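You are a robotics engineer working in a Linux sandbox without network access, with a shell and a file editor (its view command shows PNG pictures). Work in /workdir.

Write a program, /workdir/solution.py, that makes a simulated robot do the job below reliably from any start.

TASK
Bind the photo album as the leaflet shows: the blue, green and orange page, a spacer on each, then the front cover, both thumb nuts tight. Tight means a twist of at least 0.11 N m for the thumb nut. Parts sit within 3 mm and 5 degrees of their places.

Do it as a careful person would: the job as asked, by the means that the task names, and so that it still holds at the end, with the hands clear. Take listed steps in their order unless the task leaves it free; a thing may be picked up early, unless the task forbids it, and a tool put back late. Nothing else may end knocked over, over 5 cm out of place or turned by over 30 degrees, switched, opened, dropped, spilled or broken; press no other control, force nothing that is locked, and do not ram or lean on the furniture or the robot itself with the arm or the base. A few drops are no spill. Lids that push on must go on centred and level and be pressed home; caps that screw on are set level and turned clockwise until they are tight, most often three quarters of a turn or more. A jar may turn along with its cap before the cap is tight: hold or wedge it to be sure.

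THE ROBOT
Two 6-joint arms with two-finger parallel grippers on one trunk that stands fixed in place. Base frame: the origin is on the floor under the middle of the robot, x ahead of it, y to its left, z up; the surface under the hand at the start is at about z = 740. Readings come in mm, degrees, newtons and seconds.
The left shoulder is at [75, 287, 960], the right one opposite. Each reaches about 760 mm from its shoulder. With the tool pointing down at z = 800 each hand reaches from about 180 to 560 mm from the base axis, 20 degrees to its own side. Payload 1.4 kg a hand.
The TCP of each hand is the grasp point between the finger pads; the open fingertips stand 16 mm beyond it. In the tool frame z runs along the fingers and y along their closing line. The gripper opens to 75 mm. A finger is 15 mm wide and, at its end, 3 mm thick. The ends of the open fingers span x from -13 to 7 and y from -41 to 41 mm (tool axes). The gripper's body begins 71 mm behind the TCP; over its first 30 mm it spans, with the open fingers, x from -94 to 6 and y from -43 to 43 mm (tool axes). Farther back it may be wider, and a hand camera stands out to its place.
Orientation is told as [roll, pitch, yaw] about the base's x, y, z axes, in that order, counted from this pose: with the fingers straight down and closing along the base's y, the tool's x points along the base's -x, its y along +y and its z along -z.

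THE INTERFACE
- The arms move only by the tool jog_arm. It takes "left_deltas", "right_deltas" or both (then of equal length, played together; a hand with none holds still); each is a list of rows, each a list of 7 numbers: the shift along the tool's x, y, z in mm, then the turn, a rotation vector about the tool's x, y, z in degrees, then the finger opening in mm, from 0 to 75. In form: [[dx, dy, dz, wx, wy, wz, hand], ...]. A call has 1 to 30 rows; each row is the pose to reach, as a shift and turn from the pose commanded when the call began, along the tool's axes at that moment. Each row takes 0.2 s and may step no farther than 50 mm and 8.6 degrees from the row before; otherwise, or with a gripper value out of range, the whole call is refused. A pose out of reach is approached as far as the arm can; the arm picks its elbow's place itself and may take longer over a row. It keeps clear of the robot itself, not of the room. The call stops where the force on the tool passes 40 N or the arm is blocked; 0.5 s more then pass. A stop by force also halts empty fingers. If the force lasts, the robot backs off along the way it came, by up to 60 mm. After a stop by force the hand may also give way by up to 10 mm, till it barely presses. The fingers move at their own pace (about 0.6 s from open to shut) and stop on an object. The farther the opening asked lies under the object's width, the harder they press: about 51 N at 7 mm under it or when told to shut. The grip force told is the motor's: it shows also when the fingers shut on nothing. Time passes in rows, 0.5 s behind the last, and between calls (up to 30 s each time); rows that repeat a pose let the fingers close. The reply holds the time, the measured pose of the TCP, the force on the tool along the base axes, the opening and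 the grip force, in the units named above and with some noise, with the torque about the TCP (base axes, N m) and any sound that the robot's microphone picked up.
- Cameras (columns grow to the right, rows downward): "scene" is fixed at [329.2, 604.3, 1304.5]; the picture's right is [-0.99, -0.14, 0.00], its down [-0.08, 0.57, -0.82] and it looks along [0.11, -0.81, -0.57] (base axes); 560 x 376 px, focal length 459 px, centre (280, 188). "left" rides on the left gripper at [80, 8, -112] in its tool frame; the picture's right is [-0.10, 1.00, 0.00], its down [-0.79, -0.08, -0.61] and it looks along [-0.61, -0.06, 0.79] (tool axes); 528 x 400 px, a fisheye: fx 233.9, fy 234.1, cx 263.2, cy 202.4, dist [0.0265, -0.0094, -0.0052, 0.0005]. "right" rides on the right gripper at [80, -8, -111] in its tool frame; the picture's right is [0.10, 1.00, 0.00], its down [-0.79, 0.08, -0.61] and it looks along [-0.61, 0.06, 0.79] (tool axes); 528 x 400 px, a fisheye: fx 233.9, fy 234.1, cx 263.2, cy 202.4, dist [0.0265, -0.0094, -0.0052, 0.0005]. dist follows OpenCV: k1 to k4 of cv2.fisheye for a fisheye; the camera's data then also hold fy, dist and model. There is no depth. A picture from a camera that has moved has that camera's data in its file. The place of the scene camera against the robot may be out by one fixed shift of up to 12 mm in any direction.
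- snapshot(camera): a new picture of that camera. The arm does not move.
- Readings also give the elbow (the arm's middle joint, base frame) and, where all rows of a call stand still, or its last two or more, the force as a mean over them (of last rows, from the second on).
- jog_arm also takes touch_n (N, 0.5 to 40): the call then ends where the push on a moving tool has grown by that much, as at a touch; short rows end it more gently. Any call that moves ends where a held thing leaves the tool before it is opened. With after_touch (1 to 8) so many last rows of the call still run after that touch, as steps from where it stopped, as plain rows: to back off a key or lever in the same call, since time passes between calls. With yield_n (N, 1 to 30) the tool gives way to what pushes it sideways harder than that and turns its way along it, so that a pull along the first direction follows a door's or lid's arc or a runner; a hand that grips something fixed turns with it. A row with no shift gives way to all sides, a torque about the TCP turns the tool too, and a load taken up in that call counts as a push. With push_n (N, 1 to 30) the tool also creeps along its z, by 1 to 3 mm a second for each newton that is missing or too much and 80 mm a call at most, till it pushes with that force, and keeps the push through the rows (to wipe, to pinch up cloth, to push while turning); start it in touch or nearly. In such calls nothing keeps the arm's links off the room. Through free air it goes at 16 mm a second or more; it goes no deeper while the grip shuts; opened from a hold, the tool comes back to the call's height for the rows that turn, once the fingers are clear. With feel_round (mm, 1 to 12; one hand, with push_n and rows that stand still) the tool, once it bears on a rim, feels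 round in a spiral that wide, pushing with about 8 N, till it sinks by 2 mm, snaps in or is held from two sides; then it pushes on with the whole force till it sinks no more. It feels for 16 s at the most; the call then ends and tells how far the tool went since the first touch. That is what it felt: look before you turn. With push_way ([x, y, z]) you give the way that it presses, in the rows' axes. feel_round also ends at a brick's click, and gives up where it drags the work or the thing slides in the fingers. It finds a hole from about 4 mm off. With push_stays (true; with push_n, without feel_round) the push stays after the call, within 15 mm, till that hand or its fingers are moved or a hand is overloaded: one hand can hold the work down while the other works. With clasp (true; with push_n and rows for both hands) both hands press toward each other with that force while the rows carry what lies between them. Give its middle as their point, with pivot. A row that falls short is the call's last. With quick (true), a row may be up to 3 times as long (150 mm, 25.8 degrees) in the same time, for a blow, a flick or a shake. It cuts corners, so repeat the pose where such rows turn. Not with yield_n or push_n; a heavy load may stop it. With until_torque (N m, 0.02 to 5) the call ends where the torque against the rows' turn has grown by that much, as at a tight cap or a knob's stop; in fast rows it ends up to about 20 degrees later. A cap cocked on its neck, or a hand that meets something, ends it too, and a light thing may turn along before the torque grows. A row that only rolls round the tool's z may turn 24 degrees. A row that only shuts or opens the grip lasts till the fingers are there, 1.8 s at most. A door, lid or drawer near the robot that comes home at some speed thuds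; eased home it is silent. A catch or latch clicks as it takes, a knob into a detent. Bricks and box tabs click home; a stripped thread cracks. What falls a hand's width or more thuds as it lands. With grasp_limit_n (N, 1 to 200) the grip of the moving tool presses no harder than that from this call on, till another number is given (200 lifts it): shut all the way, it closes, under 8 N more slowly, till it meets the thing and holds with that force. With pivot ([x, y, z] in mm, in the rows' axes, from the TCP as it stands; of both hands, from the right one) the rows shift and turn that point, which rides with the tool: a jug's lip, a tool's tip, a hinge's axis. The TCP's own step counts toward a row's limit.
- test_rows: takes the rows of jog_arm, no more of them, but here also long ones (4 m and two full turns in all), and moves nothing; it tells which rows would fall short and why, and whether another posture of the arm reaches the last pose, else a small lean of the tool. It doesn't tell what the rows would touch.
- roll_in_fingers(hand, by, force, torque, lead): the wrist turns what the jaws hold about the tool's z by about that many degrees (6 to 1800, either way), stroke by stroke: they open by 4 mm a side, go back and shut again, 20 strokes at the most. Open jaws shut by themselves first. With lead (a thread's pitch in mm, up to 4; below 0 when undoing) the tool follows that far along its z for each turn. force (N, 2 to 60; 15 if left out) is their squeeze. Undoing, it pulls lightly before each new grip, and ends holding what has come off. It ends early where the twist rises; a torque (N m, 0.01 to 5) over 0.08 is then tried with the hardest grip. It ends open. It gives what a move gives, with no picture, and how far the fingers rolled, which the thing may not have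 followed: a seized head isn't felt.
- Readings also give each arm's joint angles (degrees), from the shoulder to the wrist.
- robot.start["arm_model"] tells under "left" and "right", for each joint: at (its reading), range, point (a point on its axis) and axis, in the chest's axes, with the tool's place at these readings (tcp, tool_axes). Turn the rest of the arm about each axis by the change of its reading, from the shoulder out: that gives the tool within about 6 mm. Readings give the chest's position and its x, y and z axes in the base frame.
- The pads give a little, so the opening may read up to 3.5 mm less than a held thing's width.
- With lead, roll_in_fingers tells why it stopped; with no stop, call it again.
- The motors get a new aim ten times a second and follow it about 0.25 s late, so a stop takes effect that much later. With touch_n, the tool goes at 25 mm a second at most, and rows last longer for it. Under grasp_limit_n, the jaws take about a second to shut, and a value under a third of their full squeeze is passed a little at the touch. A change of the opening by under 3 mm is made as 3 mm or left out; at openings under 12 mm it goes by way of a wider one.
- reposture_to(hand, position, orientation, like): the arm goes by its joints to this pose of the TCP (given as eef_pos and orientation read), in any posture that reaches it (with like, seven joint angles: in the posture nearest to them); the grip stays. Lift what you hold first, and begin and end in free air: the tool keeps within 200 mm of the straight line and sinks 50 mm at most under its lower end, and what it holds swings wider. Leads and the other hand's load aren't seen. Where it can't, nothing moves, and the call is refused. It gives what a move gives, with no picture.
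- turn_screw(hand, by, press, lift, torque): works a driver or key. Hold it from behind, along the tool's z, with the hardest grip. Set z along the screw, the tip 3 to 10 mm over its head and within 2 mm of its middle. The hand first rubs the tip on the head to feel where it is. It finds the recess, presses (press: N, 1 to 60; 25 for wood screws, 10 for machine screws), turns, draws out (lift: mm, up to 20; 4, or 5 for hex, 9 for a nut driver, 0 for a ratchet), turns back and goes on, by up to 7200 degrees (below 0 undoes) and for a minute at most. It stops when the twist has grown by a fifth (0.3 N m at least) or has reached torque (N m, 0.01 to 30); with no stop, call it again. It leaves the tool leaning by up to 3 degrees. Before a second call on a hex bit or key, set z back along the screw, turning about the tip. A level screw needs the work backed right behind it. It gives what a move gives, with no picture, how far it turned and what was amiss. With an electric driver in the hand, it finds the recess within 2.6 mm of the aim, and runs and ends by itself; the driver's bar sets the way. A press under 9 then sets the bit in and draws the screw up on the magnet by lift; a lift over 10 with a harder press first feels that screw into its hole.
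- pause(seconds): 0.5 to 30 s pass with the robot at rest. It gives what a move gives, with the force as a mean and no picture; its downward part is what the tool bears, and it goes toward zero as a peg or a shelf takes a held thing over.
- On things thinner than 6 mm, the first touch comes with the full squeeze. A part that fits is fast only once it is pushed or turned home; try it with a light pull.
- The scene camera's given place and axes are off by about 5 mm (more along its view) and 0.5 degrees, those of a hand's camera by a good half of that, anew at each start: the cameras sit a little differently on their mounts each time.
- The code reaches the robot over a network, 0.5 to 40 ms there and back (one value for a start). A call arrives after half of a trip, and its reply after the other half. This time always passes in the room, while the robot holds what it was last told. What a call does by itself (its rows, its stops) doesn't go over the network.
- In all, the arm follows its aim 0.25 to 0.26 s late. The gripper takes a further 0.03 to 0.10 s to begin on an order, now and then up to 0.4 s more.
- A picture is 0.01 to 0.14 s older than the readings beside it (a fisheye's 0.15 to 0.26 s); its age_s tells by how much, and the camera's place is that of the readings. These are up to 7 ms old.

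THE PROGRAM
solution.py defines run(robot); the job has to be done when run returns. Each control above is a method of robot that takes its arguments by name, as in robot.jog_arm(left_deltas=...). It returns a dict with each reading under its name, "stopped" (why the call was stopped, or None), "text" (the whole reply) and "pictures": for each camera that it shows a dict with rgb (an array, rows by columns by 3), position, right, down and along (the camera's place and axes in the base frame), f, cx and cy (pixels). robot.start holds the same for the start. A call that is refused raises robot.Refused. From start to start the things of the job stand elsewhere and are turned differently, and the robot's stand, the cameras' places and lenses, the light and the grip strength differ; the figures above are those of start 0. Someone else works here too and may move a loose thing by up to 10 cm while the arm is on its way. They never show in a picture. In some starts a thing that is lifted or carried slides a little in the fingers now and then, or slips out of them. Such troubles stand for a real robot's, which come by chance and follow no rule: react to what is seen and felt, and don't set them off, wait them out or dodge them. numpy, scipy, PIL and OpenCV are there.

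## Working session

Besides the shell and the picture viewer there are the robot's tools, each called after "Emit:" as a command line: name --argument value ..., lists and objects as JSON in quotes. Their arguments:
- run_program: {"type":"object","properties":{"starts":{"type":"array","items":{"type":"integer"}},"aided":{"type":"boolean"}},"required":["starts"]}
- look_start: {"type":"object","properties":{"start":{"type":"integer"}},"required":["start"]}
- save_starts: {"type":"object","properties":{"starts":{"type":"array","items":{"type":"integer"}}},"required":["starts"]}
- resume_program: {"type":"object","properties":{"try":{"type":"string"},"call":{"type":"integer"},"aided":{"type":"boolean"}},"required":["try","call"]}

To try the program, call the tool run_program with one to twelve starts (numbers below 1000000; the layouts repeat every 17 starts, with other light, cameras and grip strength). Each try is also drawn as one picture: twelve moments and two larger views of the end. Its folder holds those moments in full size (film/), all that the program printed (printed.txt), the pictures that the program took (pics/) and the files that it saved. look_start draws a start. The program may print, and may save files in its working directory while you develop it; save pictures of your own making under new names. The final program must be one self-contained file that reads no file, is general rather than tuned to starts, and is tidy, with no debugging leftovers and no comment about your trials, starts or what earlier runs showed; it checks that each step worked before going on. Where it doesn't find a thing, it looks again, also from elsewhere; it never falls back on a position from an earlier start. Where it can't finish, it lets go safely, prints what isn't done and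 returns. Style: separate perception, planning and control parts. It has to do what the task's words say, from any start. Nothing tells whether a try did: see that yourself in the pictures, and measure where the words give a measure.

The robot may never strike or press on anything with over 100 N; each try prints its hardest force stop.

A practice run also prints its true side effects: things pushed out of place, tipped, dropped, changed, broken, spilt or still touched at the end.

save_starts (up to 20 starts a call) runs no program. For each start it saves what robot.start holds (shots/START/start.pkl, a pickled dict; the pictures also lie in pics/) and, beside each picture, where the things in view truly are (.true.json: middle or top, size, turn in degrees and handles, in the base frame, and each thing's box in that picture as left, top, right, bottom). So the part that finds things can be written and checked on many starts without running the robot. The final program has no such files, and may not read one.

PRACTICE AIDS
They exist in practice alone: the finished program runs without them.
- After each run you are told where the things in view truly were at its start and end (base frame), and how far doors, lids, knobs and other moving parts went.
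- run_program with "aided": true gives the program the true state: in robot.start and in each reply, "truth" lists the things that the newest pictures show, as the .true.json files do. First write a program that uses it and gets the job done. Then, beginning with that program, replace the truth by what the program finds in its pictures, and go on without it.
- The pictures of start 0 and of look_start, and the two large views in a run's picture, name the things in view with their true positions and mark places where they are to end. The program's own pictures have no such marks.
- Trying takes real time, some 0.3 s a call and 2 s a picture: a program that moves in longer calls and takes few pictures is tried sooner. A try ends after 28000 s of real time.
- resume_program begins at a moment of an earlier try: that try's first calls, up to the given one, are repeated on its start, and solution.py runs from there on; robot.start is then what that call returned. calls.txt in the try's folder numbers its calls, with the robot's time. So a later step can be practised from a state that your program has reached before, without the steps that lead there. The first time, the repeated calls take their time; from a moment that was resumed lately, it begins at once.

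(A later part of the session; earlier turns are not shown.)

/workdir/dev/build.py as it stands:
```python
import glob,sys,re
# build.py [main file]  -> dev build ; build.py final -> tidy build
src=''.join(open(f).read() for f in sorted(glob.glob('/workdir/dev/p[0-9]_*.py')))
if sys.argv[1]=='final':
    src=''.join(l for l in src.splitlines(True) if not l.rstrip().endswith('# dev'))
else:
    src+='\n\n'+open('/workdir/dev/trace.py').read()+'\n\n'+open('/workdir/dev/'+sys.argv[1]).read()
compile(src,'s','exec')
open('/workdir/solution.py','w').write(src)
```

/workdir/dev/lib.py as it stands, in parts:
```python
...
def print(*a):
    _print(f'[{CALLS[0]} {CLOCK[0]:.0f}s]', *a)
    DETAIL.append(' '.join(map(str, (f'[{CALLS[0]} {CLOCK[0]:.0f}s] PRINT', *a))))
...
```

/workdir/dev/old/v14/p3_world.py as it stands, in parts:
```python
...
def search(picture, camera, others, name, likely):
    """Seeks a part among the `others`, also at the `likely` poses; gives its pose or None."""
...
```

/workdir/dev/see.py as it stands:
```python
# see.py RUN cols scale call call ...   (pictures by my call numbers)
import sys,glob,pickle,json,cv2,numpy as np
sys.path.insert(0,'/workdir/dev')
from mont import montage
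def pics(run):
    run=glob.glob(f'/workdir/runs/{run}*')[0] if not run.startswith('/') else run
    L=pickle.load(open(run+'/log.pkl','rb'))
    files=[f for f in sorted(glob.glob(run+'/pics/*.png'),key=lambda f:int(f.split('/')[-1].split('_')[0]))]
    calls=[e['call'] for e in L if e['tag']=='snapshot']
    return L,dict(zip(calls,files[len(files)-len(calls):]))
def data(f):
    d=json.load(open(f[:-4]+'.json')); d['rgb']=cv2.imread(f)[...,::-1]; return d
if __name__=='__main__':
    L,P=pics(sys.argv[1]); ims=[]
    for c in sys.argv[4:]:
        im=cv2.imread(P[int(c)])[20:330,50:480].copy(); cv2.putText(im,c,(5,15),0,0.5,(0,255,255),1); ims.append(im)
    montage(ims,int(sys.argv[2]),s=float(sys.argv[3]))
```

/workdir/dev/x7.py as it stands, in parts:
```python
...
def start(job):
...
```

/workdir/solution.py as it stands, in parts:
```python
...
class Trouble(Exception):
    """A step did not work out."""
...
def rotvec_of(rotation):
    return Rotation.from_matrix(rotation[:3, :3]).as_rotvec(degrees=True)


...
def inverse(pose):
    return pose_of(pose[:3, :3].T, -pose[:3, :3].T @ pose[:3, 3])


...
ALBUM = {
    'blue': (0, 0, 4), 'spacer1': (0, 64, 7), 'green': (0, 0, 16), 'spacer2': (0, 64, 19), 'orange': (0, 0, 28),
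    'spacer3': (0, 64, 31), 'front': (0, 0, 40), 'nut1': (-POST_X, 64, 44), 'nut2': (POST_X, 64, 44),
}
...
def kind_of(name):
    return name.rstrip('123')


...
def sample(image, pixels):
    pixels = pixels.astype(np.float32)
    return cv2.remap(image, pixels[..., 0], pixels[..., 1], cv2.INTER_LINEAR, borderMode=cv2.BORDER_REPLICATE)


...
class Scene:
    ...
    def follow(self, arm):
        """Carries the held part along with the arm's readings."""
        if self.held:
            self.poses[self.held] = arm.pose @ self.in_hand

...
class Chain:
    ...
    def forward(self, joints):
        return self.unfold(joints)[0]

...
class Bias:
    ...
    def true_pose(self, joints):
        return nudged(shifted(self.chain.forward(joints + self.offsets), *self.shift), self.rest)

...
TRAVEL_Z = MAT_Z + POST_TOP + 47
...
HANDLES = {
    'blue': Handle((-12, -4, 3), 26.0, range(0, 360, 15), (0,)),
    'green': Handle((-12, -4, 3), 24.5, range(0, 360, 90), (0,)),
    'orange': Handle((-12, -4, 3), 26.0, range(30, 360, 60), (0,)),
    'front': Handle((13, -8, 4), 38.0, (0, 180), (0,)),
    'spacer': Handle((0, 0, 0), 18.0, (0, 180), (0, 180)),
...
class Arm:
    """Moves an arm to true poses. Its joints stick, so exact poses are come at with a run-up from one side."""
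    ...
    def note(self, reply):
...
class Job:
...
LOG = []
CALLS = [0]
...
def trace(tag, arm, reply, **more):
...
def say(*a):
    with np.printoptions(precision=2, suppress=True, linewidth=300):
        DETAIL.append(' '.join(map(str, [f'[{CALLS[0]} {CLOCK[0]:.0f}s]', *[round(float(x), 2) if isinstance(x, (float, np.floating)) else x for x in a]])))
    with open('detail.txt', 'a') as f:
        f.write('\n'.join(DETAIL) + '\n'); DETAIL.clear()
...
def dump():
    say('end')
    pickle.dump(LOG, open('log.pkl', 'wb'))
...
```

```bash
cd /workdir/dev; export OMP_NUM_THREADS=1 OPENBLAS_NUM_THREADS=1; cat > x9.py <<'E'
import random
def _go(robot):
    job=Job(robot)
    rng=random.Random(int(robot.start['pictures']['left']['rgb'].astype(float).sum()))
    todo={name:rng.random() for name in rng.sample(list(ALBUM),4)}
    say('drops planned',todo)
    plain=Arm.send
    def send(arm,aims,*a,**k):
        scene=job.scene; name=scene.held
        if name in todo and len(aims)>=3 and not a and not k:
            z=[arm.bias.true_pose(j)[2,3] for j in aims]
            if max(z)>TRAVEL_Z-6 and len(aims)>12:
                n=int(todo.pop(name)*(len(aims)-5)); n=min(n,27)
                command=inverse(arm.chain.forward(arm.aim))
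                steps=[command@arm.chain.forward(x) for x in aims[:n+2]]
                rows=[[*map(float,np.r_[s[:3,3],rotvec_of(s)]),0.0 if i<n else HANDLES[kind_of(name)].width+4] for i,s in enumerate(steps)]
                reply=robot.jog_arm(**{arm.side+'_deltas':rows}); arm.note(reply); arm.aim=arm.joints; trace('jog',arm,reply,rows=len(rows))
                scene.follow(arm); say('DROPPED',name,scene.poses[name][:3,3]); LOG.append(dict(tag='drop',call=CALLS[0],name=name,pose=scene.poses[name]))
                plain(arm,[arm.aim]*2); plain(arm,[arm.aim]*2)
                raise Trouble('dropped on purpose')
        return plain(arm,aims,*a,**k)
    Arm.send=send
    job.run(job.steps())
def run(robot):
    try:
        _go(robot)
    except Exception:
        say(traceback.format_exc()); raise
    finally:
        dump()
E
cp ../solution.py old/sol018.py; python build.py x9.py
```

```text
(no output)
```

Emit:
run_program --starts '[170,174,175,176,177,182,102,105]' --aided true

```text
start 170: the program ran to its end; ended at 1015 s after 442 calls; force stops 0; side effects: none; picture: runs/019_start170/film.png
truly, at the start (base frame, mm): album page middle [562.0, -70.0, 762.0], turned -90.0 degrees; album spacer middle [414.0, -205.0, 753.0], turned -90.0 degrees; album page middle [562.0, 135.0, 762.0], turned -90.0 degrees; album spacer middle [414.0, -255.0, 753.0], turned -90.0 degrees; album page middle [412.0, 135.0, 762.0], turned -90.0 degrees; album spacer middle [414.0, -305.0, 753.0], turned -90.0 degrees; front cover middle [562.0, -260.0, 763.0], turned -90.0 degrees; thumb nut middle [379.0, -365.0, 755.0], turned -90.0 degrees; thumb nut middle [439.0, -365.0, 755.0], turned -90.0 degrees; back cover middle [414.0, -70.0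, 775.0], turned -90.0 degrees; photo album project board middle [484.0, -80.0, 748.0], turned -90.0 degrees
truly, at the end (base frame, mm): album page middle [415.0, -71.0, 759.0], turned -91.0 degrees; album spacer middle [415.0, -7.0, 760.0], turned -91.0 degrees; album page middle [415.0, -71.0, 771.0], turned -91.0 degrees; album spacer middle [415.0, -7.0, 772.0], turned -91.0 degrees; album page middle [415.0, -70.0, 783.0], turned -90.0 degrees; album spacer middle [416.0, -7.0, 784.0], turned -90.0 degrees; front cover middle [415.0, -71.0, 796.0], turned -91.0 degrees; thumb nut middle [382.0, -6.0, 799.0], turned 160.0 degrees; thumb nut middle [461.0, 1.0, 799.0], turned -61.0 degrees; back cover middle [414.0, -70.0, 775.0], turned -91.0 degrees; yellow rainbow t-shirt middle [594.0, -599.0, 773.0], its own corners (two of the hem, then the upper outer ends) [[528.0, -602.0, 741.0], [584.0, -604.0, 741.0], [622.0, -698.0, 741.0], [536.0, -521.0, 746.0]], the middle of its top edge [677.0, -605.0, 742.0], 20% lying open; photo album project board middle [484.0, -80.0, 748.0], turned -90.0 degrees
[49 87s] Trying to put on spacer1: spacer1 is not where it should be
[136 281s] Trying to put on spacer2: dropped on purpose
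[183 377s] Trying to put on orange: dropped on purpose
[197 418s] Trying to put on orange: the left arm does not reach [ 403. -106.  832.]
[296 625s] Trying to put on nut1: dropped on purpose
[384 830s] Trying to put on nut2: dropped on purpose
[393 864s] Trying to put on nut2: nut2 is not where it should be
[406 905s] Trying to put on nut2: nut2 is not where it should be
[416 938s] Trying to put on nut2: nut2 is not where it should be
[429 978s] Trying to put on nut2: nut2 is not where it should be
[438 1005s] Trying to put on nut2: nut2 is not where it should be
[442 1015s] Not done: put on nut2, tighten nut2, try nut1 once more

start 174: the program ran to its end; ended at 1144 s after 537 calls; force stops 0; side effects: none; picture: runs/019_start174/film.png
truly, at the start (base frame, mm): album page middle [512.0, -20.0, 762.0], turned -90.0 degrees; album spacer middle [364.0, -155.0, 753.0], turned -90.0 degrees; album page middle [512.0, 185.0, 762.0], turned -90.0 degrees; album spacer middle [364.0, -205.0, 753.0], turned -90.0 degrees; album page middle [362.0, 185.0, 762.0], turned -90.0 degrees; album spacer middle [364.0, -255.0, 753.0], turned -90.0 degrees; front cover middle [512.0, -210.0, 763.0], turned -90.0 degrees; thumb nut middle [329.0, -315.0, 755.0], turned -90.0 degrees; thumb nut middle [380.0, -324.0, 755.0], turned 73.0 degrees; back cover middle [364.0, -20.0, 775.0], turned -90.0 degrees; photo album project board middle [434.0, -30.0, 748.0], turned -90.0 degrees; photo album leaflet middle [708.0, 21.0, 873.0], turned -88.0 degrees
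truly, at the end (base frame, mm): album page middle [364.0, -20.0, 759.0], turned -91.0 degrees; album spacer middle [365.0, 44.0, 760.0], turned -91.0 degrees; album page middle [364.0, -21.0, 771.0], turned -91.0 degrees; album spacer middle [365.0, 43.0, 772.0], turned -91.0 degrees; album page middle [363.0, -21.0, 783.0], turned -91.0 degrees; front cover middle [363.0, -20.0, 796.0], turned -91.0 degrees; thumb nut middle [332.0, 44.0, 799.0], turned -88.0 degrees; thumb nut middle [398.0, 43.0, 799.0], turned 59.0 degrees; yellow rainbow t-shirt middle [544.0, -549.0, 773.0], its own corners (two of the hem, then the upper outer ends) [[478.0, -552.0, 741.0], [534.0, -554.0, 741.0], [572.0, -648.0, 741.0], [486.0, -471.0, 746.0]], the middle of its top edge [627.0, -555.0, 742.0], 20% lying open; back cover middle [364.0, -20.0, 775.0], turned -91.0 degrees
[32 53s] Trying to put on blue: dropped on purpose
[99 205s] Trying to put on green: dropped on purpose
[188 389s] Trying to put on spacer3: dropped on purpose
[263 549s] Trying to put on nut1: dropped on purpose
[305 640s] Trying to put on nut1: nut1 does not go on
[537 1144s] The album is bound.

start 175: the program ran to its end; ended at 321 s after 160 calls; force stops 0; side effects: none; picture: runs/019_start175/film.png
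truly, at the start (base frame, mm): album page middle [562.0, -70.0, 762.0], turned -90.0 degrees; album spacer middle [414.0, -205.0, 753.0], turned -90.0 degrees; album page middle [562.0, 135.0, 762.0], turned -90.0 degrees; album spacer middle [414.0, -255.0, 753.0], turned -90.0 degrees; album page middle [412.0, 135.0, 762.0], turned -90.0 degrees; album spacer middle [414.0, -305.0, 753.0], turned -90.0 degrees; front cover middle [562.0, -260.0, 763.0], turned -90.0 degrees; thumb nut middle [379.0, -365.0, 755.0], turned -90.0 degrees; thumb nut middle [439.0, -365.0, 755.0], turned -90.0 degrees; back cover middle [414.0, -70.0, 775.0], turned -90.0 degrees; photo album project board middle [484.0, -80.0, 748.0], turned -90.0 degrees
truly, at the end (base frame, mm): album page middle [414.0, -71.0, 759.0], turned -90.0 degrees; album spacer middle [414.0, -7.0, 760.0], turned -90.0 degrees; album page middle [559.0, 136.0, 762.0], turned -90.0 degrees; album spacer middle [414.0, -255.0, 753.0], turned -90.0 degrees; album page middle [412.0, 135.0, 762.0], turned -90.0 degrees; album spacer middle [414.0, -305.0, 753.0], turned -90.0 degrees; front cover middle [562.0, -260.0, 763.0], turned -90.0 degrees; thumb nut middle [379.0, -365.0, 755.0], turned -90.0 degrees; thumb nut middle [439.0, -365.0, 755.0], turned -90.0 degrees; yellow rainbow t-shirt middle [594.0, -599.0, 773.0], its own corners (two of the hem, then the upper outer ends) [[528.0, -602.0, 741.0], [584.0, -604.0, 741.0], [622.0, -698.0, 741.0], [536.0, -521.0, 746.0]], the middle of its top edge [677.0, -605.0, 742.0], 20% lying open; back cover middle [414.0, -71.0, 775.0], turned -90.0 degrees; photo album project board middle [484.0, -80.0, 748.0], turned -90.0 degrees
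[80 159s] Trying to put on green: dropped on purpose
[94 196s] Trying to put on green: the left arm does not reach [ 394. -100.  848.]
[108 222s] Trying to put on green: the left arm does not reach [ 395. -100.  848.]
[122 249s] Trying to put on green: the left arm does not reach [ 394. -100.  848.]
[136 275s] Trying to put on green: the left arm does not reach [ 395. -100.  848.]
[152 305s] Trying to put on green: the left arm does not reach [ 394. -100.  848.]
[160 321s] Not done: put on green, put on spacer2, put on orange, put on spacer3, put on front, put on nut1, tighten nut1, put on nut2, tighten nut2, try nut1 once more

start 176: the program ran to its end; ended at 577 s after 290 calls; force stops 0; side effects: none; picture: runs/019_start176/film.png
truly, at the start (base frame, mm): album page middle [462.0, 80.0, 762.0], turned -90.0 degrees; album spacer middle [314.0, -55.0, 753.0], turned -90.0 degrees; album page middle [462.0, 285.0, 762.0], turned -90.0 degrees; album spacer middle [314.0, -105.0, 753.0], turned -90.0 degrees; album page middle [312.0, 285.0, 762.0], turned -90.0 degrees; album spacer middle [314.0, -155.0, 753.0], turned -90.0 degrees; front cover middle [462.0, -110.0, 763.0], turned -90.0 degrees; thumb nut middle [279.0, -215.0, 755.0], turned -90.0 degrees; thumb nut middle [332.0, -207.0, 755.0], turned -136.0 degrees; back cover middle [314.0, 80.0, 775.0], turned -90.0 degrees; photo album project board middle [384.0, 70.0, 748.0], turned -90.0 degrees; photo album leaflet middle [643.0, -12.0, 873.0], turned -89.0 degrees; yellow rainbow t-shirt middle [494.0, -449.0, 773.0], its own corners (two of the hem, then the upper outer ends) [[428.0, -452.0, 741.0], [484.0, -454.0, 741.0], [522.0, -547.0, 741.0], [436.0, -371.0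, 746.0]], the middle of its top edge [577.0, -455.0, 742.0], 20% lying open
truly, at the end (base frame, mm): album page middle [315.0, 80.0, 759.0], turned -90.0 degrees; album page middle [315.0, 80.0, 770.0], turned -90.0 degrees; album page middle [315.0, 80.0, 782.0], turned -90.0 degrees; album spacer middle [315.0, 145.0, 784.0], turned -90.0 degrees; front cover middle [314.0, 81.0, 795.0], turned -90.0 degrees; thumb nut middle [279.0, -215.0, 755.0], turned -90.0 degrees; thumb nut middle [332.0, -207.0, 755.0], turned -136.0 degrees; yellow rainbow t-shirt middle [494.0, -449.0, 773.0], its own corners (two of the hem, then the upper outer ends) [[428.0, -452.0, 741.0], [484.0, -454.0, 741.0], [522.0, -547.0, 741.0], [436.0, -371.0, 746.0]], the middle of its top edge [577.0, -455.0, 742.0], 20% lying open; back cover middle [314.0, 80.0, 775.0], turned -90.0 degrees; photo album project board middle [384.0, 70.0, 748.0], turned -90.0 degrees
[34 58s] Trying to put on blue: dropped on purpose
[127 245s] Trying to put on spacer2: dropped on purpose
[195 380s] Trying to put on spacer3: dropped on purpose
[256 505s] Trying to put on nut1: the right arm fell short of a pose
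[262 518s] Trying to put on nut1: the right arm fell short of a pose
[268 530s] Trying to put on nut1: the right arm fell short of a pose
[274 544s] Trying to put on nut1: the right arm fell short of a pose
[280 557s] Trying to put on nut1: the right arm fell short of a pose
[286 570s] Trying to put on nut1: the right arm fell short of a pose
[290 577s] Not done: put on nut1, tighten nut1, put on nut2, tighten nut2, try nut1 once more

start 177: the program ran to its end; ended at 1046 s after 468 calls; force stops 0; side effects: none; picture: runs/019_start177/film.png
truly, at the start (base frame, mm): album page middle [562.0, 130.0, 762.0], turned -90.0 degrees; album spacer middle [414.0, -5.0, 753.0], turned -90.0 degrees; album page middle [562.0, 335.0, 762.0], turned -90.0 degrees; album spacer middle [414.0, -55.0, 753.0], turned -90.0 degrees; album page middle [412.0, 335.0, 762.0], turned -90.0 degrees; album spacer middle [414.0, -105.0, 753.0], turned -90.0 degrees; front cover middle [562.0, -60.0, 763.0], turned -90.0 degrees; thumb nut middle [379.0, -165.0, 755.0], turned -90.0 degrees; thumb nut middle [439.0, -165.0, 755.0], turned -90.0 degrees; back cover middle [414.0, 130.0, 775.0], turned -90.0 degrees; photo album project board middle [484.0, 120.0, 748.0], turned -90.0 degrees; yellow rainbow t-shirt middle [594.0, -399.0, 773.0], its own corners (two of the hem, then the upper outer ends) [[528.0, -402.0, 741.0], [584.0, -404.0, 741.0], [622.0, -498.0, 741.0], [536.0, -321.0, 746.0]], the middle of its top edge [677.0, -405.0, 742.0], 20% lying open
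truly, at the end (base frame, mm): album page middle [414.0, 130.0, 759.0], turned -91.0 degrees; album page middle [414.0, 129.0, 771.0], turned -91.0 degrees; album page middle [414.0, 131.0, 783.0], turned -91.0 degrees; front cover middle [414.0, 130.0, 796.0], turned -91.0 degrees; thumb nut middle [382.0, 194.0, 799.0], turned -140.0 degrees; thumb nut middle [448.0, 194.0, 799.0], turned -138.0 degrees; back cover middle [414.0, 130.0, 775.0], turned -91.0 degrees; yellow rainbow t-shirt middle [594.0, -399.0, 773.0], its own corners (two of the hem, then the upper outer ends) [[528.0, -402.0, 741.0], [584.0, -404.0, 741.0], [622.0, -498.0, 741.0], [536.0, -321.0, 746.0]], the middle of its top edge [677.0, -405.0, 742.0], 20% lying open; photo album project board middle [484.0, 120.0, 748.0], turned -90.0 degrees
[34 60s] Trying to put on blue: dropped on purpose
[70 140s] Trying to put on blue: back is not where it should be
[88 203s] Trying to put on spacer1: dropped on purpose
[251 550s] Trying to put on front: dropped on purpose
[375 839s] Trying to put on nut2: dropped on purpose
[468 1046s] The album is bound.

start 182: the program ran to its end; ended at 797 s after 169 calls; force stops 0; side effects: none; picture: runs/019_start182/film.png
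truly, at the start (base frame, mm): album page middle [562.0, -20.0, 762.0], turned -90.0 degrees; album spacer middle [414.0, -155.0, 753.0], turned -90.0 degrees; album page middle [562.0, 185.0, 762.0], turned -90.0 degrees; album spacer middle [414.0, -205.0, 753.0], turned -90.0 degrees; album page middle [412.0, 185.0, 762.0], turned -90.0 degrees; album spacer middle [414.0, -255.0, 753.0], turned -90.0 degrees; front cover middle [562.0, -210.0, 763.0], turned -90.0 degrees; thumb nut middle [379.0, -315.0, 755.0], turned -90.0 degrees; thumb nut middle [439.0, -315.0, 755.0], turned -90.0 degrees; back cover middle [414.0, -20.0, 775.0], turned -90.0 degrees; photo album project board middle [484.0, -30.0, 748.0], turned -90.0 degrees
truly, at the end (base frame, mm): album page middle [414.0, -21.0, 759.0], turned -90.0 degrees; album spacer middle [414.0, -155.0, 753.0], turned -90.0 degrees; album page middle [562.0, 185.0, 762.0], turned -90.0 degrees; album spacer middle [414.0, -205.0, 753.0], turned -90.0 degrees; album page middle [412.0, 185.0, 762.0], turned -90.0 degrees; album spacer middle [414.0, -255.0, 753.0], turned -90.0 degrees; front cover middle [562.0, -210.0, 763.0], turned -90.0 degrees; thumb nut middle [379.0, -315.0, 755.0], turned -90.0 degrees; thumb nut middle [439.0, -315.0, 755.0], turned -90.0 degrees; yellow rainbow t-shirt middle [594.0, -549.0, 773.0], its own corners (two of the hem, then the upper outer ends) [[528.0, -552.0, 741.0], [584.0, -554.0, 741.0], [622.0, -648.0, 741.0], [536.0, -471.0, 746.0]], the middle of its top edge [677.0, -555.0, 742.0], 20% lying open
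[45 105s] Trying to put on blue: back is not where it should be
[70 244s] Trying to put on blue: back is nowhere in view
[94 382s] Trying to put on blue: back is nowhere in view
[118 514s] Trying to put on blue: back is nowhere in view
[142 645s] Trying to put on blue: back is nowhere in view
[166 781s] Trying to put on blue: back is nowhere in view
[169 797s] Not done: put on blue, put on spacer1, put on green, put on spacer2, put on orange, put on spacer3, put on front, put on nut1, tighten nut1, put on nut2, tighten nut2, try nut1 once more

start 102: the program ran to its end; ended at 244 s after 117 calls; force stops 0; side effects: none; picture: runs/019_start102/film.png
truly, at the start (base frame, mm): album page middle [562.0, -70.0, 762.0], turned -90.0 degrees; album spacer middle [414.0, -205.0, 753.0], turned -90.0 degrees; album page middle [562.0, 135.0, 762.0], turned -90.0 degrees; album spacer middle [414.0, -255.0, 753.0], turned -90.0 degrees; album page middle [412.0, 135.0, 762.0], turned -90.0 degrees; album spacer middle [414.0, -305.0, 753.0], turned -90.0 degrees; front cover middle [562.0, -260.0, 763.0], turned -90.0 degrees; thumb nut middle [379.0, -365.0, 755.0], turned -90.0 degrees; thumb nut middle [439.0, -365.0, 755.0], turned -90.0 degrees; back cover middle [414.0, -70.0, 775.0], turned -90.0 degrees; photo album project board middle [484.0, -80.0, 748.0], turned -90.0 degrees
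truly, at the end (base frame, mm): album page middle [417.0, -73.0, 761.0], turned -87.0 degrees; album spacer middle [414.0, -36.0, 762.0], turned -88.0 degrees; album page middle [562.0, 135.0, 762.0], turned -90.0 degrees; album spacer middle [414.0, -255.0, 753.0], turned -90.0 degrees; album page middle [412.0, 135.0, 762.0], turned -90.0 degrees; album spacer middle [414.0, -305.0, 753.0], turned -90.0 degrees; front cover middle [562.0, -260.0, 763.0], turned -90.0 degrees; thumb nut middle [379.0, -365.0, 755.0], turned -90.0 degrees; thumb nut middle [439.0, -365.0, 755.0], turned -90.0 degrees; back cover middle [418.0, -72.0, 777.0], turned -87.0 degrees; yellow rainbow t-shirt middle [594.0, -599.0, 773.0], its own corners (two of the hem, then the upper outer ends) [[528.0, -602.0, 741.0], [584.0, -604.0, 741.0], [622.0, -698.0, 741.0], [536.0, -521.0, 746.0]], the middle of its top edge [677.0, -605.0, 742.0], 20% lying open; photo album project board middle [484.0, -80.0, 748.0], turned -90.0 degrees
[57 106s] Trying to put on spacer1: dropped on purpose
[71 142s] Trying to put on spacer1: the right hand has come down on something
[83 169s] Trying to put on spacer1: the right hand has come down on something
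[93 190s] Trying to put on spacer1: the right hand has come down on something
[105 216s] Trying to put on spacer1: the right hand has come down on something
[113 235s] Trying to put on spacer1: the right hand has come down on something
[117 244s] Not done: put on spacer1, put on green, put on spacer2, put on orange, put on spacer3, put on front, put on nut1, tighten nut1, put on nut2, tighten nut2, try nut1 once more

start 105: the program ran to its end; ended at 1009 s after 454 calls; force stops 0; side effects: none; picture: runs/019_start105/film.png
truly, at the start (base frame, mm): album page middle [562.0, 80.0, 762.0], turned -90.0 degrees; album spacer middle [414.0, -55.0, 753.0], turned -90.0 degrees; album page middle [562.0, 285.0, 762.0], turned -90.0 degrees; album spacer middle [414.0, -105.0, 753.0], turned -90.0 degrees; album page middle [412.0, 285.0, 762.0], turned -90.0 degrees; album spacer middle [414.0, -155.0, 753.0], turned -90.0 degrees; front cover middle [562.0, -110.0, 763.0], turned -90.0 degrees; thumb nut middle [379.0, -215.0, 755.0], turned -90.0 degrees; thumb nut middle [454.0, -198.0, 755.0], turned 169.0 degrees; back cover middle [414.0, 80.0, 775.0], turned -90.0 degrees; photo album project board middle [484.0, 70.0, 748.0], turned -90.0 degrees; yellow rainbow t-shirt middle [594.0, -449.0, 773.0], its own corners (two of the hem, then the upper outer ends) [[528.0, -452.0, 741.0], [584.0, -454.0, 741.0], [622.0, -547.0, 741.0], [537.0, -371.0, 746.0]], the middle of its top edge [677.0, -455.0, 742.0], 20% lying open
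truly, at the end (base frame, mm): album page middle [415.0, 80.0, 759.0], turned -90.0 degrees; album spacer middle [415.0, 144.0, 760.0], turned -90.0 degrees; album page middle [414.0, 80.0, 771.0], turned -90.0 degrees; album spacer middle [415.0, 144.0, 772.0], turned -90.0 degrees; album page middle [413.0, 80.0, 783.0], turned -91.0 degrees; front cover middle [413.0, 80.0, 796.0], turned -91.0 degrees; thumb nut middle [382.0, 145.0, 799.0], turned -112.0 degrees; thumb nut middle [454.0, -198.0, 755.0], turned 169.0 degrees; yellow rainbow t-shirt middle [594.0, -449.0, 773.0], its own corners (two of the hem, then the upper outer ends) [[528.0, -452.0, 741.0], [584.0, -454.0, 741.0], [622.0, -547.0, 741.0], [537.0, -371.0, 746.0]], the middle of its top edge [677.0, -455.0, 742.0], 20% lying open; back cover middle [414.0, 80.0, 775.0], turned -91.0 degrees; photo album project board middle [484.0, 70.0, 748.0], turned -90.0 degrees
[57 102s] Trying to put on spacer1: dropped on purpose
[198 398s] Trying to put on spacer3: spacer3 is not where it should be
[254 538s] Trying to put on front: dropped on purpose
[294 632s] Trying to put on nut1: dropped on purpose
[386 850s] Trying to put on nut2: the fingers do not get round nut2
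[397 876s] Trying to put on nut2: the fingers do not get round nut2
[408 902s] Trying to put on nut2: the fingers do not get round nut2
[427 944s] Trying to put on nut2: the fingers do not get round nut2
[438 970s] Trying to put on nut2: the fingers do not get round nut2
[450 1000s] Trying to put on nut2: the right hand has come down on something
[454 1009s] Not done: put on nut2, tighten nut2, try nut1 once more
```

```bash
cd /workdir/runs; echo 182; grep -v candidate 019_start182/detail.txt | sed -n 12,62p | cut -c1-230; grep candidate 019_start182/detail.txt | head -8 | cut -c1-160
```

```text
182
[22 30s]   look r cam [ 1.5 -2.7 -4.3 -0.1 -0.1  0.2] room 1160 0.7
[22 30s] checkpoint
[22 30s] ===== put on blue
[22 30s] carry right 13.33 direct [402.38 -18.12 753.  ] 0.65 lean 28.0 heading 15.76 15.65
[23 66s]     settled [ 0.24 -0.21  0.71 -0.54  0.1   0.16] sag [ 0.19 -0.17  0.57 -0.43  0.08  0.13] [-1.3  0.4 -0.9]
[24 66s]   look r cam [-1.1  0.3  0.8 -0.1 -0.2  0.2] room 782 0.48 | blue [ 0.7  0.6 -0.2 -0.2 -0.   0.1] [268.     0.63   0.95   0.89] 
[24 66s] grasp miss [-3.57  1.7  -0.16 -0.03 -0.23  0.2 ]
[25 71s]     settled [-0.15  0.36 -0.79  0.58 -0.12  0.01] sag [ 0.07  0.12 -0.06  0.03 -0.02  0.14] [1.7 0.9 0. ]
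[26 71s]   look r cam [-0.3 -0.3 -0.3 -0.   0.  -0.1] room 701 0.51 | blue [ 0.1 -0.1 -0.2 -0.1 -0.  -0.1] [253.     0.68   0.95   0.87] 
[26 71s] grasp miss [ 0.8  -1.19 -0.26 -0.    0.2  -0.09]
[27 73s] closed 24.6
[28 73s]   look r cam [ 0.7 -0.8  0.2  0.1  0.   0.1] room 690 0.52 | blue [ 0.9 -1.4 -0.1 -0.1 -0.  -0. ] [247.     0.68   0.96   0.87] 
[30 82s]     settled [-0.1   0.17  0.25 -0.06 -0.13 -0.28] sag [ 0.03  0.19  0.04  0.01 -0.07  0.02] [ 0.4  0.4 -0.4]
[31 82s]   look r cam [-0.4 -0.6  1.2 -0.1  0.2 -0.1] room 1135 0.6 | back [ 0.4  0.5  0.  -0.   0.   0.3] [137.     0.75   0.69   0.9 ]  | blue [ 0.1  0.1  0.  -0.1 -0.3  0. ] [249.     0.64   0.95   0.86] 
[32 86s]     settled [-0.08  0.01  0.46 -0.21 -0.16  0.08] sag [-0.    0.2   0.23 -0.07 -0.14  0.05] [-0.3 -0.1 -0.4]
[33 86s]   look r cam [-0.4  0.3 -0.4 -0.1 -0.   0.1] room 1018 0.59 | blue [-0.1 -0.  -0.  -0.2 -0.1  0.1] [245.     0.66   0.95   0.89] 
[33 86s] holes [-2.19 -1.19  0.43 -2.19 -1.19 -0.15] slid [ 0.08  0.01 -0.    0.14 -0.02 -0.14]
[34 90s]     settled [ 0.07 -0.09  0.24 -0.18  0.11 -0.03] sag [ 0.02  0.16  0.32 -0.15 -0.09  0.04] [-0.2  0.6  0.1]
[35 90s]   look r cam [ 0.4 -0.2  1.3  0.   0.2  0.1] room 995 0.59 | blue [-0.   0.   0.  -0.1 -0.1  0.1] [249.     0.66   0.95   0.89] 
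[35 90s] holes [-0.67 -0.21  3.82 -0.67  0.05  3.81] slid [ 0.02  0.03 -0.03  0.06 -0.09 -0.16]
[37 93s]   look r cam [-0.  -0.4 -1.3 -0.  -0.1 -0.1] room 1015 0.58 | blue [-0.   0.  -0.  -0.2 -0.1  0.1] [242.     0.66   0.95   0.9 ] 
[37 93s] in [ 0.23 -0.9  -5.68  0.23 -0.73 -5.59]
[38 96s] down 30.41 [-0.21 -0.53 30.65 -0.21 -0.25 30.74] [0.5 0.7 0.6]
[39 98s] down 18.74 [ 0.04 -0.62 19.23  0.04 -0.51 19.24] [-0.1  0.5  0.6]
[40 99s] down 7.24 [-0.2  -0.4   7.3  -0.2  -0.24  7.39] [-0.3 -0.1 -0.7]
[42 101s]   look r cam [-0.1 -0.7  0.   0.  -0.2 -0. ] room 875 0.56 | blue [-0.2  0.1  0.1 -0.2 -0.3  0.2] [243.     0.75   0.95   0.93] 
[42 101s] down -1.5 [-0.45 -0.97  0.34 -0.45 -0.74  0.84] [0.6 0.2 0.7]
[45 105s]   look r cam [ 0.9  0.4 -0.1  0.   0.2 -0.1] room 1467 0.62 | blue [-0.1 -0.9 -0.2 -0.2  0.2  0.4] [257.     0.72   0.95   0.87]  | back [ 0.2 -0.2  0.   0.   0.  -0.1] [140.     0.72   0.23   0.85] UNSEEN
[45 105s]   look r cam [ 0.9  0.4 -0.2  0.   0.2 -0.1] room 1474 0.62 | blue [-0.1 -0.9 -0.2 -0.2  0.1  0.4] [264.     0.73   0.95   0.87]  | back [-0.  -0.5  0.   0.   0.   0. ] [143.     0.73   0.24   0.85] UNSEEN
[45 105s] PRINT Trying to put on blue: back is not where it should be
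[47 108s] ===== put on blue
[50 116s]   look l cam [0.7 0.9 0.7 0.1 0.2 0. ] room 1542 0.7
[52 129s]   look l cam [-2.  -1.2  0.1 -0.3 -0.5 -0.1] room 1516 0.7
[55 147s]   look r cam [ 0.3  1.3 -0.1  0.1 -0.3 -0.2] room 1478 0.68
[57 160s]   look r cam [-0.8  0.8 -0.9 -0.3  0.  -0. ] room 1123 0.69
[59 172s]   look r cam [ 0.   0.2  0.1  0.1 -0.1  0.1] room 1375 0.68
[61 186s]   look r cam [-0.3  0.3  0.9  0.  -0.   0.1] room 1574 0.67
[63 201s]   look r cam [ 0.9 -0.5 -0.1  0.3 -0.6 -0.1] room 1375 0.69
[65 215s]   look r cam [-0.5 -0.1  1.5  0.   0.3  0. ] room 1313 0.66
[68 231s]   look l cam [-0.4  0.1  1.3 -0.4 -0.   0.2] room 1433 0.64
[70 244s]   look l cam [-1.7 -0.8  0.3  0.1  0.1 -0.2] room 1366 0.66
[70 244s] PRINT Trying to put on blue: back is nowhere in view
[72 257s] ===== put on blue
[74 260s]   look l cam [ 2.4  1.3 -1.8  0.6  0.3  0.1] room 1551 0.69
[76 273s]   look l cam [-1.1 -0.9 -0.2 -0.2 -0.4 -0.1] room 1544 0.69
[79 291s]   look r cam [ 1.2 -0.6 -1.7 -0.1  0.1 -0.2] room 1481 0.69
[81 304s]   look r cam [ 0.1  0.3 -0.5 -0.2  0.2  0.2] room 1138 0.69
[83 316s]   look r cam [-0.9  1.2  0.1 -0.  -0.1 -0. ] room 1352 0.69
[85 329s]   look r cam [-0.2 -0.4  0.7 -0.1 -0.   0. ] room 1575 0.67
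[87 343s]   look r cam [ 0.4 -0.   0.4  0.4 -0.5  0. ] room 1383 0.69
[89 355s]   look r cam [-0.6  0.1  1.   0.   0.2 -0. ] room 1316 0.65
[50 116s]   candidate back [403.63 -17.64 749.04] 0.95 0.33 [143.     0.8   -0.08   0.83   0.57]
[52 129s]   candidate back [403.16 -18.   749.96] 0.89 0.5 [141.     0.85  -0.13   0.85   0.5 ]
[55 147s]   candidate back [402.93 -18.78 747.08] 2.29 1.66 [144.     0.66  -0.54   0.82   0.36]
[57 160s]   candidate back [403.09 -17.86 749.02] 1.2 0.29 [79.    0.8  -0.44  0.8   0.42]
[59 172s]   candidate back [402.36 -18.29 748.43] 1.48 0.63 [76.    0.88 -0.27  0.84  0.35]
[61 186s]   candidate back [402.61 -17.14 747.19] 0.68 0.17 [155.     0.84  -0.63   0.86   0.38]
[63 201s]   candidate back [404.26 -17.23 748.11] 2.34 1.08 [170.     0.79  -0.11   0.86   0.4 ]
[65 215s]   candidate back [402.38 -17.91 748.74] 1.21 1.04 [86.    0.75  0.03  0.86  0.41]
```

```bash
cd /workdir/runs; echo 105; awk -F'[][ ]' '$2>=372 && $2<=400' 019_start105/detail.txt | grep -v candidate | cut -c1-200; echo 176; awk -F'[][ ]' '$2>=249 && $2<=263' 019_start176/detail.txt | grep -v candidate | cut -c1-200
```

```text
105
[372 814s] tight [-0.01 -0.02] [0.1  0.2  0.26]
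[375 816s]   look l cam [ 0.3  0.7 -1.3 -0.1 -0.2  0.1] room 772 0.68 | nut1 [ 0.   0.   0.7 -0.   0.   0. ] [47.    0.73  0.98  0.84] 
[375 816s] nut True 2070.21 [0.03 0.02 0.71]
[375 816s] checkpoint
[375 816s] ===== put on nut2
[378 823s]   look r cam [-0.5  0.3  2.3  0.4  0.1  0.2] room 995 0.63
[378 823s] found nut2 [ 465.09 -192.88  749.  ] 1.08 0.0 moved [14.72 17.2  -0.   -0.    0.   -0.  ]
[378 823s] carry right 4.69 relay [377.16 -41.43 749.  ] 1.08 lean 0.0 heading 1.08 1.08
[379 838s]     settled [-0.58 -0.12  1.6  -0.79  0.27 -0.34] sag [-0.26 -0.8   1.2  -1.11  0.29  0.09] [-0.6 -0.5 -0.2]
[380 838s]   look r cam [ 0.4  0.1 -0.2 -0.1  0.   0. ] room 530 0.64 | nut2 [ 0.4  0.2 -0.   0.   0.   0. ] [46.    0.8   0.97  0.93] 
[380 838s] grasp miss [-4.51 -6.66 -5.28 -0.5   0.62 -0.23]
[381 842s]     settled [-0.09 -0.12  1.39 -0.43  0.41 -0.15] sag [-0.34 -0.9   1.2  -1.2   0.61 -0.04] [-0.1  0.5  0.9]
[382 842s]   look r cam [ 0.2  0.1  0.1 -0.   0.   0. ] room 558 0.65 | nut2 [-0.  -0.2 -0.   0.   0.  -0. ] [48.    0.81  0.97  0.93] 
[382 842s] grasp miss [-5.35 -3.13 -4.   -0.63  0.74  0.08]
[383 846s]     settled [-0.01  0.55  0.74  0.16 -0.12 -0.29] sag [-0.34 -0.46  1.2  -1.07  0.52 -0.26] [-0.5 -0.6  0.2]
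[384 846s]   look r cam [ 0.1  0.  -0.1  0.  -0.1 -0.1] room 570 0.64 | nut2 [ 0.   0.1 -0.  -0.   0.   0. ] [49.    0.77  0.97  0.94] 
[384 846s] grasp miss [-6.2  -1.73 -5.85 -0.22  1.29  0.2 ]
[385 850s]     settled [ 0.08 -0.39  1.15 -0.26 -0.    0.2 ] sag [-0.28 -0.77  1.2  -1.2   0.52 -0.11] [-0.7  0.5  1.4]
[386 850s]   look r cam [-0.2 -0.1  0.  -0.   0.2  0. ] room 591 0.64 | nut2 [-0.1 -0.  -0.  -0.   0.   0. ] [49.    0.78  0.97  0.93] 
[386 850s] grasp miss [-5.03 -0.43 -1.46 -0.14  0.64 -0.07]
[386 850s] PRINT Trying to put on nut2: the fingers do not get round nut2
[389 854s] ===== put on nut2
[389 854s] carry right 4.69 relay [377.16 -41.43 749.  ] 1.08 lean 0.0 heading 1.08 1.08
[390 863s]     settled [-0.05  0.09  1.09 -0.2   0.    0.12] sag [-0.32 -0.7   1.2  -1.2   0.52 -0.01] [-1.6  0.6  0.7]
[391 863s]   look r cam [-0.  -0.1 -0.   0.1 -0.   0. ] room 568 0.64 | nut2 [ 0.2 -0.1 -0.  -0.   0.   0. ] [49.    0.77  0.97  0.93] 
[391 863s] grasp miss [-5.77 -1.47 -4.27 -0.16  0.91 -0.14]
[392 867s]     settled [0.12 0.08 0.69 0.22 0.23 0.06] sag [-0.22 -0.63  1.2  -1.02  0.7   0.04] [ 0.1 -0.3  0.4]
[393 867s]   look r cam [ 0.1  0.2  0.2 -0.1  0.   0. ] room 580 0.64 | nut2 [-0.1 -0.1 -0.  -0.   0.   0. ] [49.    0.79  0.97  0.93] 
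[393 867s] grasp miss [-4.96 -0.91 -2.52 -0.53  0.92  0.1 ]
[394 871s]     settled [ 0.03 -0.39  1.36 -0.55 -0.06  0.04] sag [-0.2  -0.95  1.2  -1.2   0.65  0.07] [ 0.  -0.2 -0.5]
[395 871s]   look r cam [-0.  -0.   0.1 -0.   0.  -0. ] room 584 0.63 | nut2 [ 0.   0.2 -0.  -0.   0.  -0. ] [49.    0.79  0.97  0.93] 
[395 871s] grasp miss [-4.68 -0.99 -2.13 -0.06  0.46 -0.03]
[396 876s]     settled [-0.25  0.06  1.11 -0.21 -0.07 -0.12] sag [-0.4  -0.9   1.2  -1.2   0.59 -0.03] [1.  0.8 0.2]
[397 876s]   look r cam [ 0.   0.  -0.3  0.  -0.1 -0. ] room 562 0.65 | nut2 [ 0.  -0.1 -0.   0.   0.   0. ] [49.    0.79  0.97  0.93] 
[397 876s] grasp miss [-5.2  -3.02 -4.4  -0.15  0.89 -0.18]
[397 876s] PRINT Trying to put on nut2: the fingers do not get round nut2
[400 880s] ===== put on nut2
[400 880s] carry right 4.69 relay [377.16 -41.43 749.  ] 1.08 lean 0.0 heading 1.08 1.08
176
[249 489s]   look r cam [ 0.2  0.1 -0.2 -0.1  0.  -0.1] room 693 0.68 | front [-0.1  0.  -0.6  0.3  0.3  0.1] [197.     0.78   0.97   0.91] 
[249 489s] down -1.5 [0.32 1.14 0.27 0.31 0.93 0.01] [-0.2 -0.3  0.3]
[252 493s]   look r cam [-1.2 -0.3 -1.8  0.2 -0.3  0.1] room 1160 0.7 | front [ 0.1  1.6 -2.1  0.8  0.4  0.1] [224.     0.79   0.98   0.93]  | back [-0.2  0.1 -0.  -0.  -0.   0.1] [66.    0.64  0.91  
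[252 493s] placed [ 0.29  1.51 -0.93  0.29  1.5  -1.41]
[252 493s] checkpoint
[252 493s] ===== put on nut1
[252 493s] carry right 2.21 direct [282.49 140.29 793.  ] 57.92 lean 14.0 heading -1.88 57.92
[254 502s]     settled [-0.16  0.06  0.09 -0.21 -0.05 -0.13] sag [-0.02  0.87 -0.14 -0.06  0.12 -0.16] [-0.5 -0.1  0.6]
[255 502s]   look r cam [-0.6  1.2  3.1  0.6 -0.4  0.1] room 637 0.52 | nut1 [-0.1 -0.3 -0.   0.  -0.   0. ] [48.    0.87  0.98  0.96] 
[255 502s] grasp miss [ 0.31  1.95  3.47  0.61 -0.45  0.06]
[256 505s] PRINT Trying to put on nut1: the right arm fell short of a pose
[259 510s] ===== put on nut1
[259 510s] carry right 2.21 direct [282.49 140.29 793.  ] 57.92 lean 14.0 heading -1.88 57.92
[260 514s]     settled [ 0.47 -0.96  0.61 -0.2   0.05  0.4 ] sag [ 0.35  0.1   0.34 -0.22  0.16  0.16] [ 0.2 -0.1  0.1]
[261 514s]   look r cam [-0.1  0.3  0.1  0.   0.1  0. ] room 620 0.52 | nut1 [ 0.3  0.1 -0.   0.  -0.  -0. ] [50.    0.86  0.98  0.95] 
[261 514s] grasp miss [-1.99  1.96  1.67  0.23 -0.45  0.09]
[262 518s] PRINT Trying to put on nut1: the right arm fell short of a pose
```

```bash
cd /workdir/dev; export OMP_NUM_THREADS=1 OPENBLAS_NUM_THREADS=1; python - <<'E'
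from ana import *
L=pickle.load(open('/workdir/runs/019_start176/log.pkl','rb'))
for e in L:
    if e['tag']=='jog' and e['call'] in (256,262): print(e['call'],e['joints'],e['pose'][:3,3],e['reply']['text'][:700])
L=pickle.load(open('/workdir/runs/019_start105/log.pkl','rb'))
for e in L:
    if e['tag']=='jog' and e['call'] in (379,383,396): print(e['call'],e['joints'],e['aim'],e['reply']['text'][:300])
import re
for run in sorted(glob.glob('/workdir/runs/01[89]*')):
    S=np.array([[float(x) for x in m[1].split()] for m in (re.search(r'sag \[(.*?)\]',l) for l in open(run+'/detail.txt')) if m])
    print(run[-12:],len(S),'sag min',S.min(0),'max',S.max(0))
E
```

```text
[0 0s] 256 [ 19.75  12.66 145.03  10.57  92.31  20.01] [ 268.8  -216.    771.66] t: 504.7
left_eef_pos: [256.7, 409.1, 963.5]
left_orientation: [-0.9, -4.1, 18.6]
left_wrist_force: [0.1, -0.9, -0.5]
left_ft_torque: [-0.02, -0.01, -0.01]
left_opening: 32.0
left_grip_force: 0.1
left_joint angles: [-28.3, -4.3, 0.0, 111.9, 68.5, 88.5, -9.6]
left_elbow: [60.1, 299.9, 1222.9]
right_eef_pos: [278.3, -212.9, 769.4]
right_orientation: [1.9, -11.8, -0.7]
right_wrist_force: [-0.1, 0.0, -0.3]
right_ft_torque: [0.0, 0.03, 0.01]
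right_opening: 38.3
right_grip_force: 0.1
right_joint angles: [19.8, 12.7, 0.0, 145.1, 10.5, 92.4, 20.0]
right_elbow: [133.0, -274.1, 1218.0]
right hand out of reach, approached as far as the arm can: row 12 (row 12: the arm would meet the robot's body; short
[0 0s] 262 [ 19.38  12.89 145.03  10.05  92.34  19.63] [ 270.44 -217.06  770.85] t: 517.7
left_eef_pos: [256.7, 409.1, 963.6]
left_orientation: [-0.9, -4.1, 18.6]
left_wrist_force: [-0.4, -0.3, -0.3]
left_ft_torque: [0.0, 0.01, -0.01]
left_opening: 32.0
left_grip_force: 0.1
left_joint angles: [-28.3, -4.3, 0.0, 111.9, 68.5, 88.5, -9.7]
left_elbow: [60.1, 299.9, 1222.9]
right_eef_pos: [280.3, -214.2, 768.6]
right_orientation: [1.9, -12.1, -0.7]
right_wrist_force: [0.3, -0.6, 0.4]
right_ft_torque: [-0.01, 0.02, 0.02]
right_opening: 38.3
right_grip_force: 0.1
right_joint angles: [19.4, 12.9, 0.0, 145.0, 10.1, 92.4, 19.6]
right_elbow: [134.9, -274.0, 1217.1]
right hand out of reach, approached as far as the arm can: row 12 (row 12: the arm would meet the robot's body; short 
[0 0s] 379 [12.11 50.09 78.15 53.7  89.92 14.21] [12.38 51.37 76.3  54.62 89.26 14.  ] t: 837.6
left_eef_pos: [264.9, 391.6, 956.1]
left_orientation: [1.3, 1.9, 23.1]
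left_wrist_force: [-0.2, 0.0, -0.6]
left_ft_torque: [0.0, -0.02, -0.01]
left_opening: 31.8
left_grip_force: 0.0
left_joint angles: [-23.1, 1.2, 0.0, 109.2, 71.5, 91.3, 0.0]
left_elbow: [83.9, 310.0, 1223.9]
right_eef_pos
[0 0s] 383 [12.65 50.68 77.41 54.56 89.43 14.24] [12.89 51.47 75.77 55.25 88.61 14.37] t: 845.7
left_eef_pos: [265.1, 391.7, 956.2]
left_orientation: [1.3, 1.9, 23.2]
left_wrist_force: [0.3, -0.3, 0.3]
left_ft_torque: [0.0, -0.03, 0.05]
left_opening: 31.8
left_grip_force: 0.1
left_joint angles: [-23.1, 1.2, 0.0, 109.1, 71.5, 91.3, 0.0]
left_elbow: [83.9, 310.0, 1223.9]
right_eef_pos: 
[0 0s] 396 [12.42 50.2  77.78 54.15 89.45 14.41] [12.76 51.54 75.77 55.21 88.55 14.28] t: 875.5
left_eef_pos: [265.1, 392.0, 956.9]
left_orientation: [1.3, 1.7, 23.2]
left_wrist_force: [-0.2, -1.0, 0.0]
left_ft_torque: [0.02, -0.01, 0.03]
left_opening: 31.8
left_grip_force: 0.1
left_joint angles: [-23.2, 1.2, 0.0, 109.0, 71.5, 91.3, 0.0]
left_elbow: [82.9, 310.0, 1223.9]
right_eef_pos
[0 0s] 018_start173 66 sag min [-0.07 -0.25 -0.19 -0.71 -0.21 -0.2 ] max [0.24 0.35 0.84 0.08 0.32 0.73]
[0 0s] 018_start178 67 sag min [-0.21 -0.32  0.01 -0.72 -0.21 -0.17] max [0.24 0.44 0.8  0.01 0.34 0.96]
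[0 0s] 018_start179 61 sag min [-0.28 -0.17 -0.05 -0.73 -0.15 -0.24] max [0.07 0.44 1.05 0.08 0.26 0.58]
[0 0s] 018_start181 71 sag min [-0.01 -0.4   0.04 -0.91 -0.23 -0.15] max [0.21 0.28 1.2  0.07 0.53 0.85]
[0 0s] 018_start184 56 sag min [-0.14 -0.1  -0.56 -0.49 -0.15 -0.16] max [0.39 0.81 0.55 0.32 0.45 0.89]
[0 0s] 018_start186 58 sag min [-0.2  -0.21 -0.09 -0.56 -0.15 -0.14] max [ 0.16  0.61  0.7  -0.    0.53  0.85]
[0 0s] 019_start102 25 sag min [-0.02 -0.85 -0.92 -0.53 -0.44 -0.39] max [0.39 0.17 0.89 1.2  0.4  0.05]
[0 0s] 019_start105 92 sag min [-0.4  -1.2  -0.12 -1.2  -0.59 -0.28] max [0.2  0.13 1.2  0.18 0.7  0.36]
[0 0s] 019_start170 78 sag min [-0.05 -0.57 -1.2  -0.86 -0.04 -0.36] max [0.43 1.09 1.02 1.05 0.74 0.53]
[0 0s] 019_start174 97 sag min [-0.37 -0.64 -0.62 -1.08 -0.36 -0.37] max [0.36 0.73 1.19 0.89 0.91 0.54]
[0 0s] 019_start175 27 sag min [ 0.04 -1.11 -0.1  -0.76 -0.07 -0.14] max [0.17 0.13 1.2  0.08 0.29 0.18]
[0 0s] 019_start176 54 sag min [-0.32 -0.69 -0.38 -0.65 -0.22 -0.32] max [0.35 0.91 0.78 0.16 0.48 0.16]
[0 0s] 019_start177 75 sag min [-0.14 -0.33 -0.23 -1.2  -0.27 -0.21] max [0.33 0.81 1.2  0.03 0.27 1.2 ]
[0 0s] 019_start182 5 sag min [-0.   -0.17 -0.06 -0.43 -0.14  0.02] max [0.19 0.2  0.57 0.03 0.08 0.14]
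```

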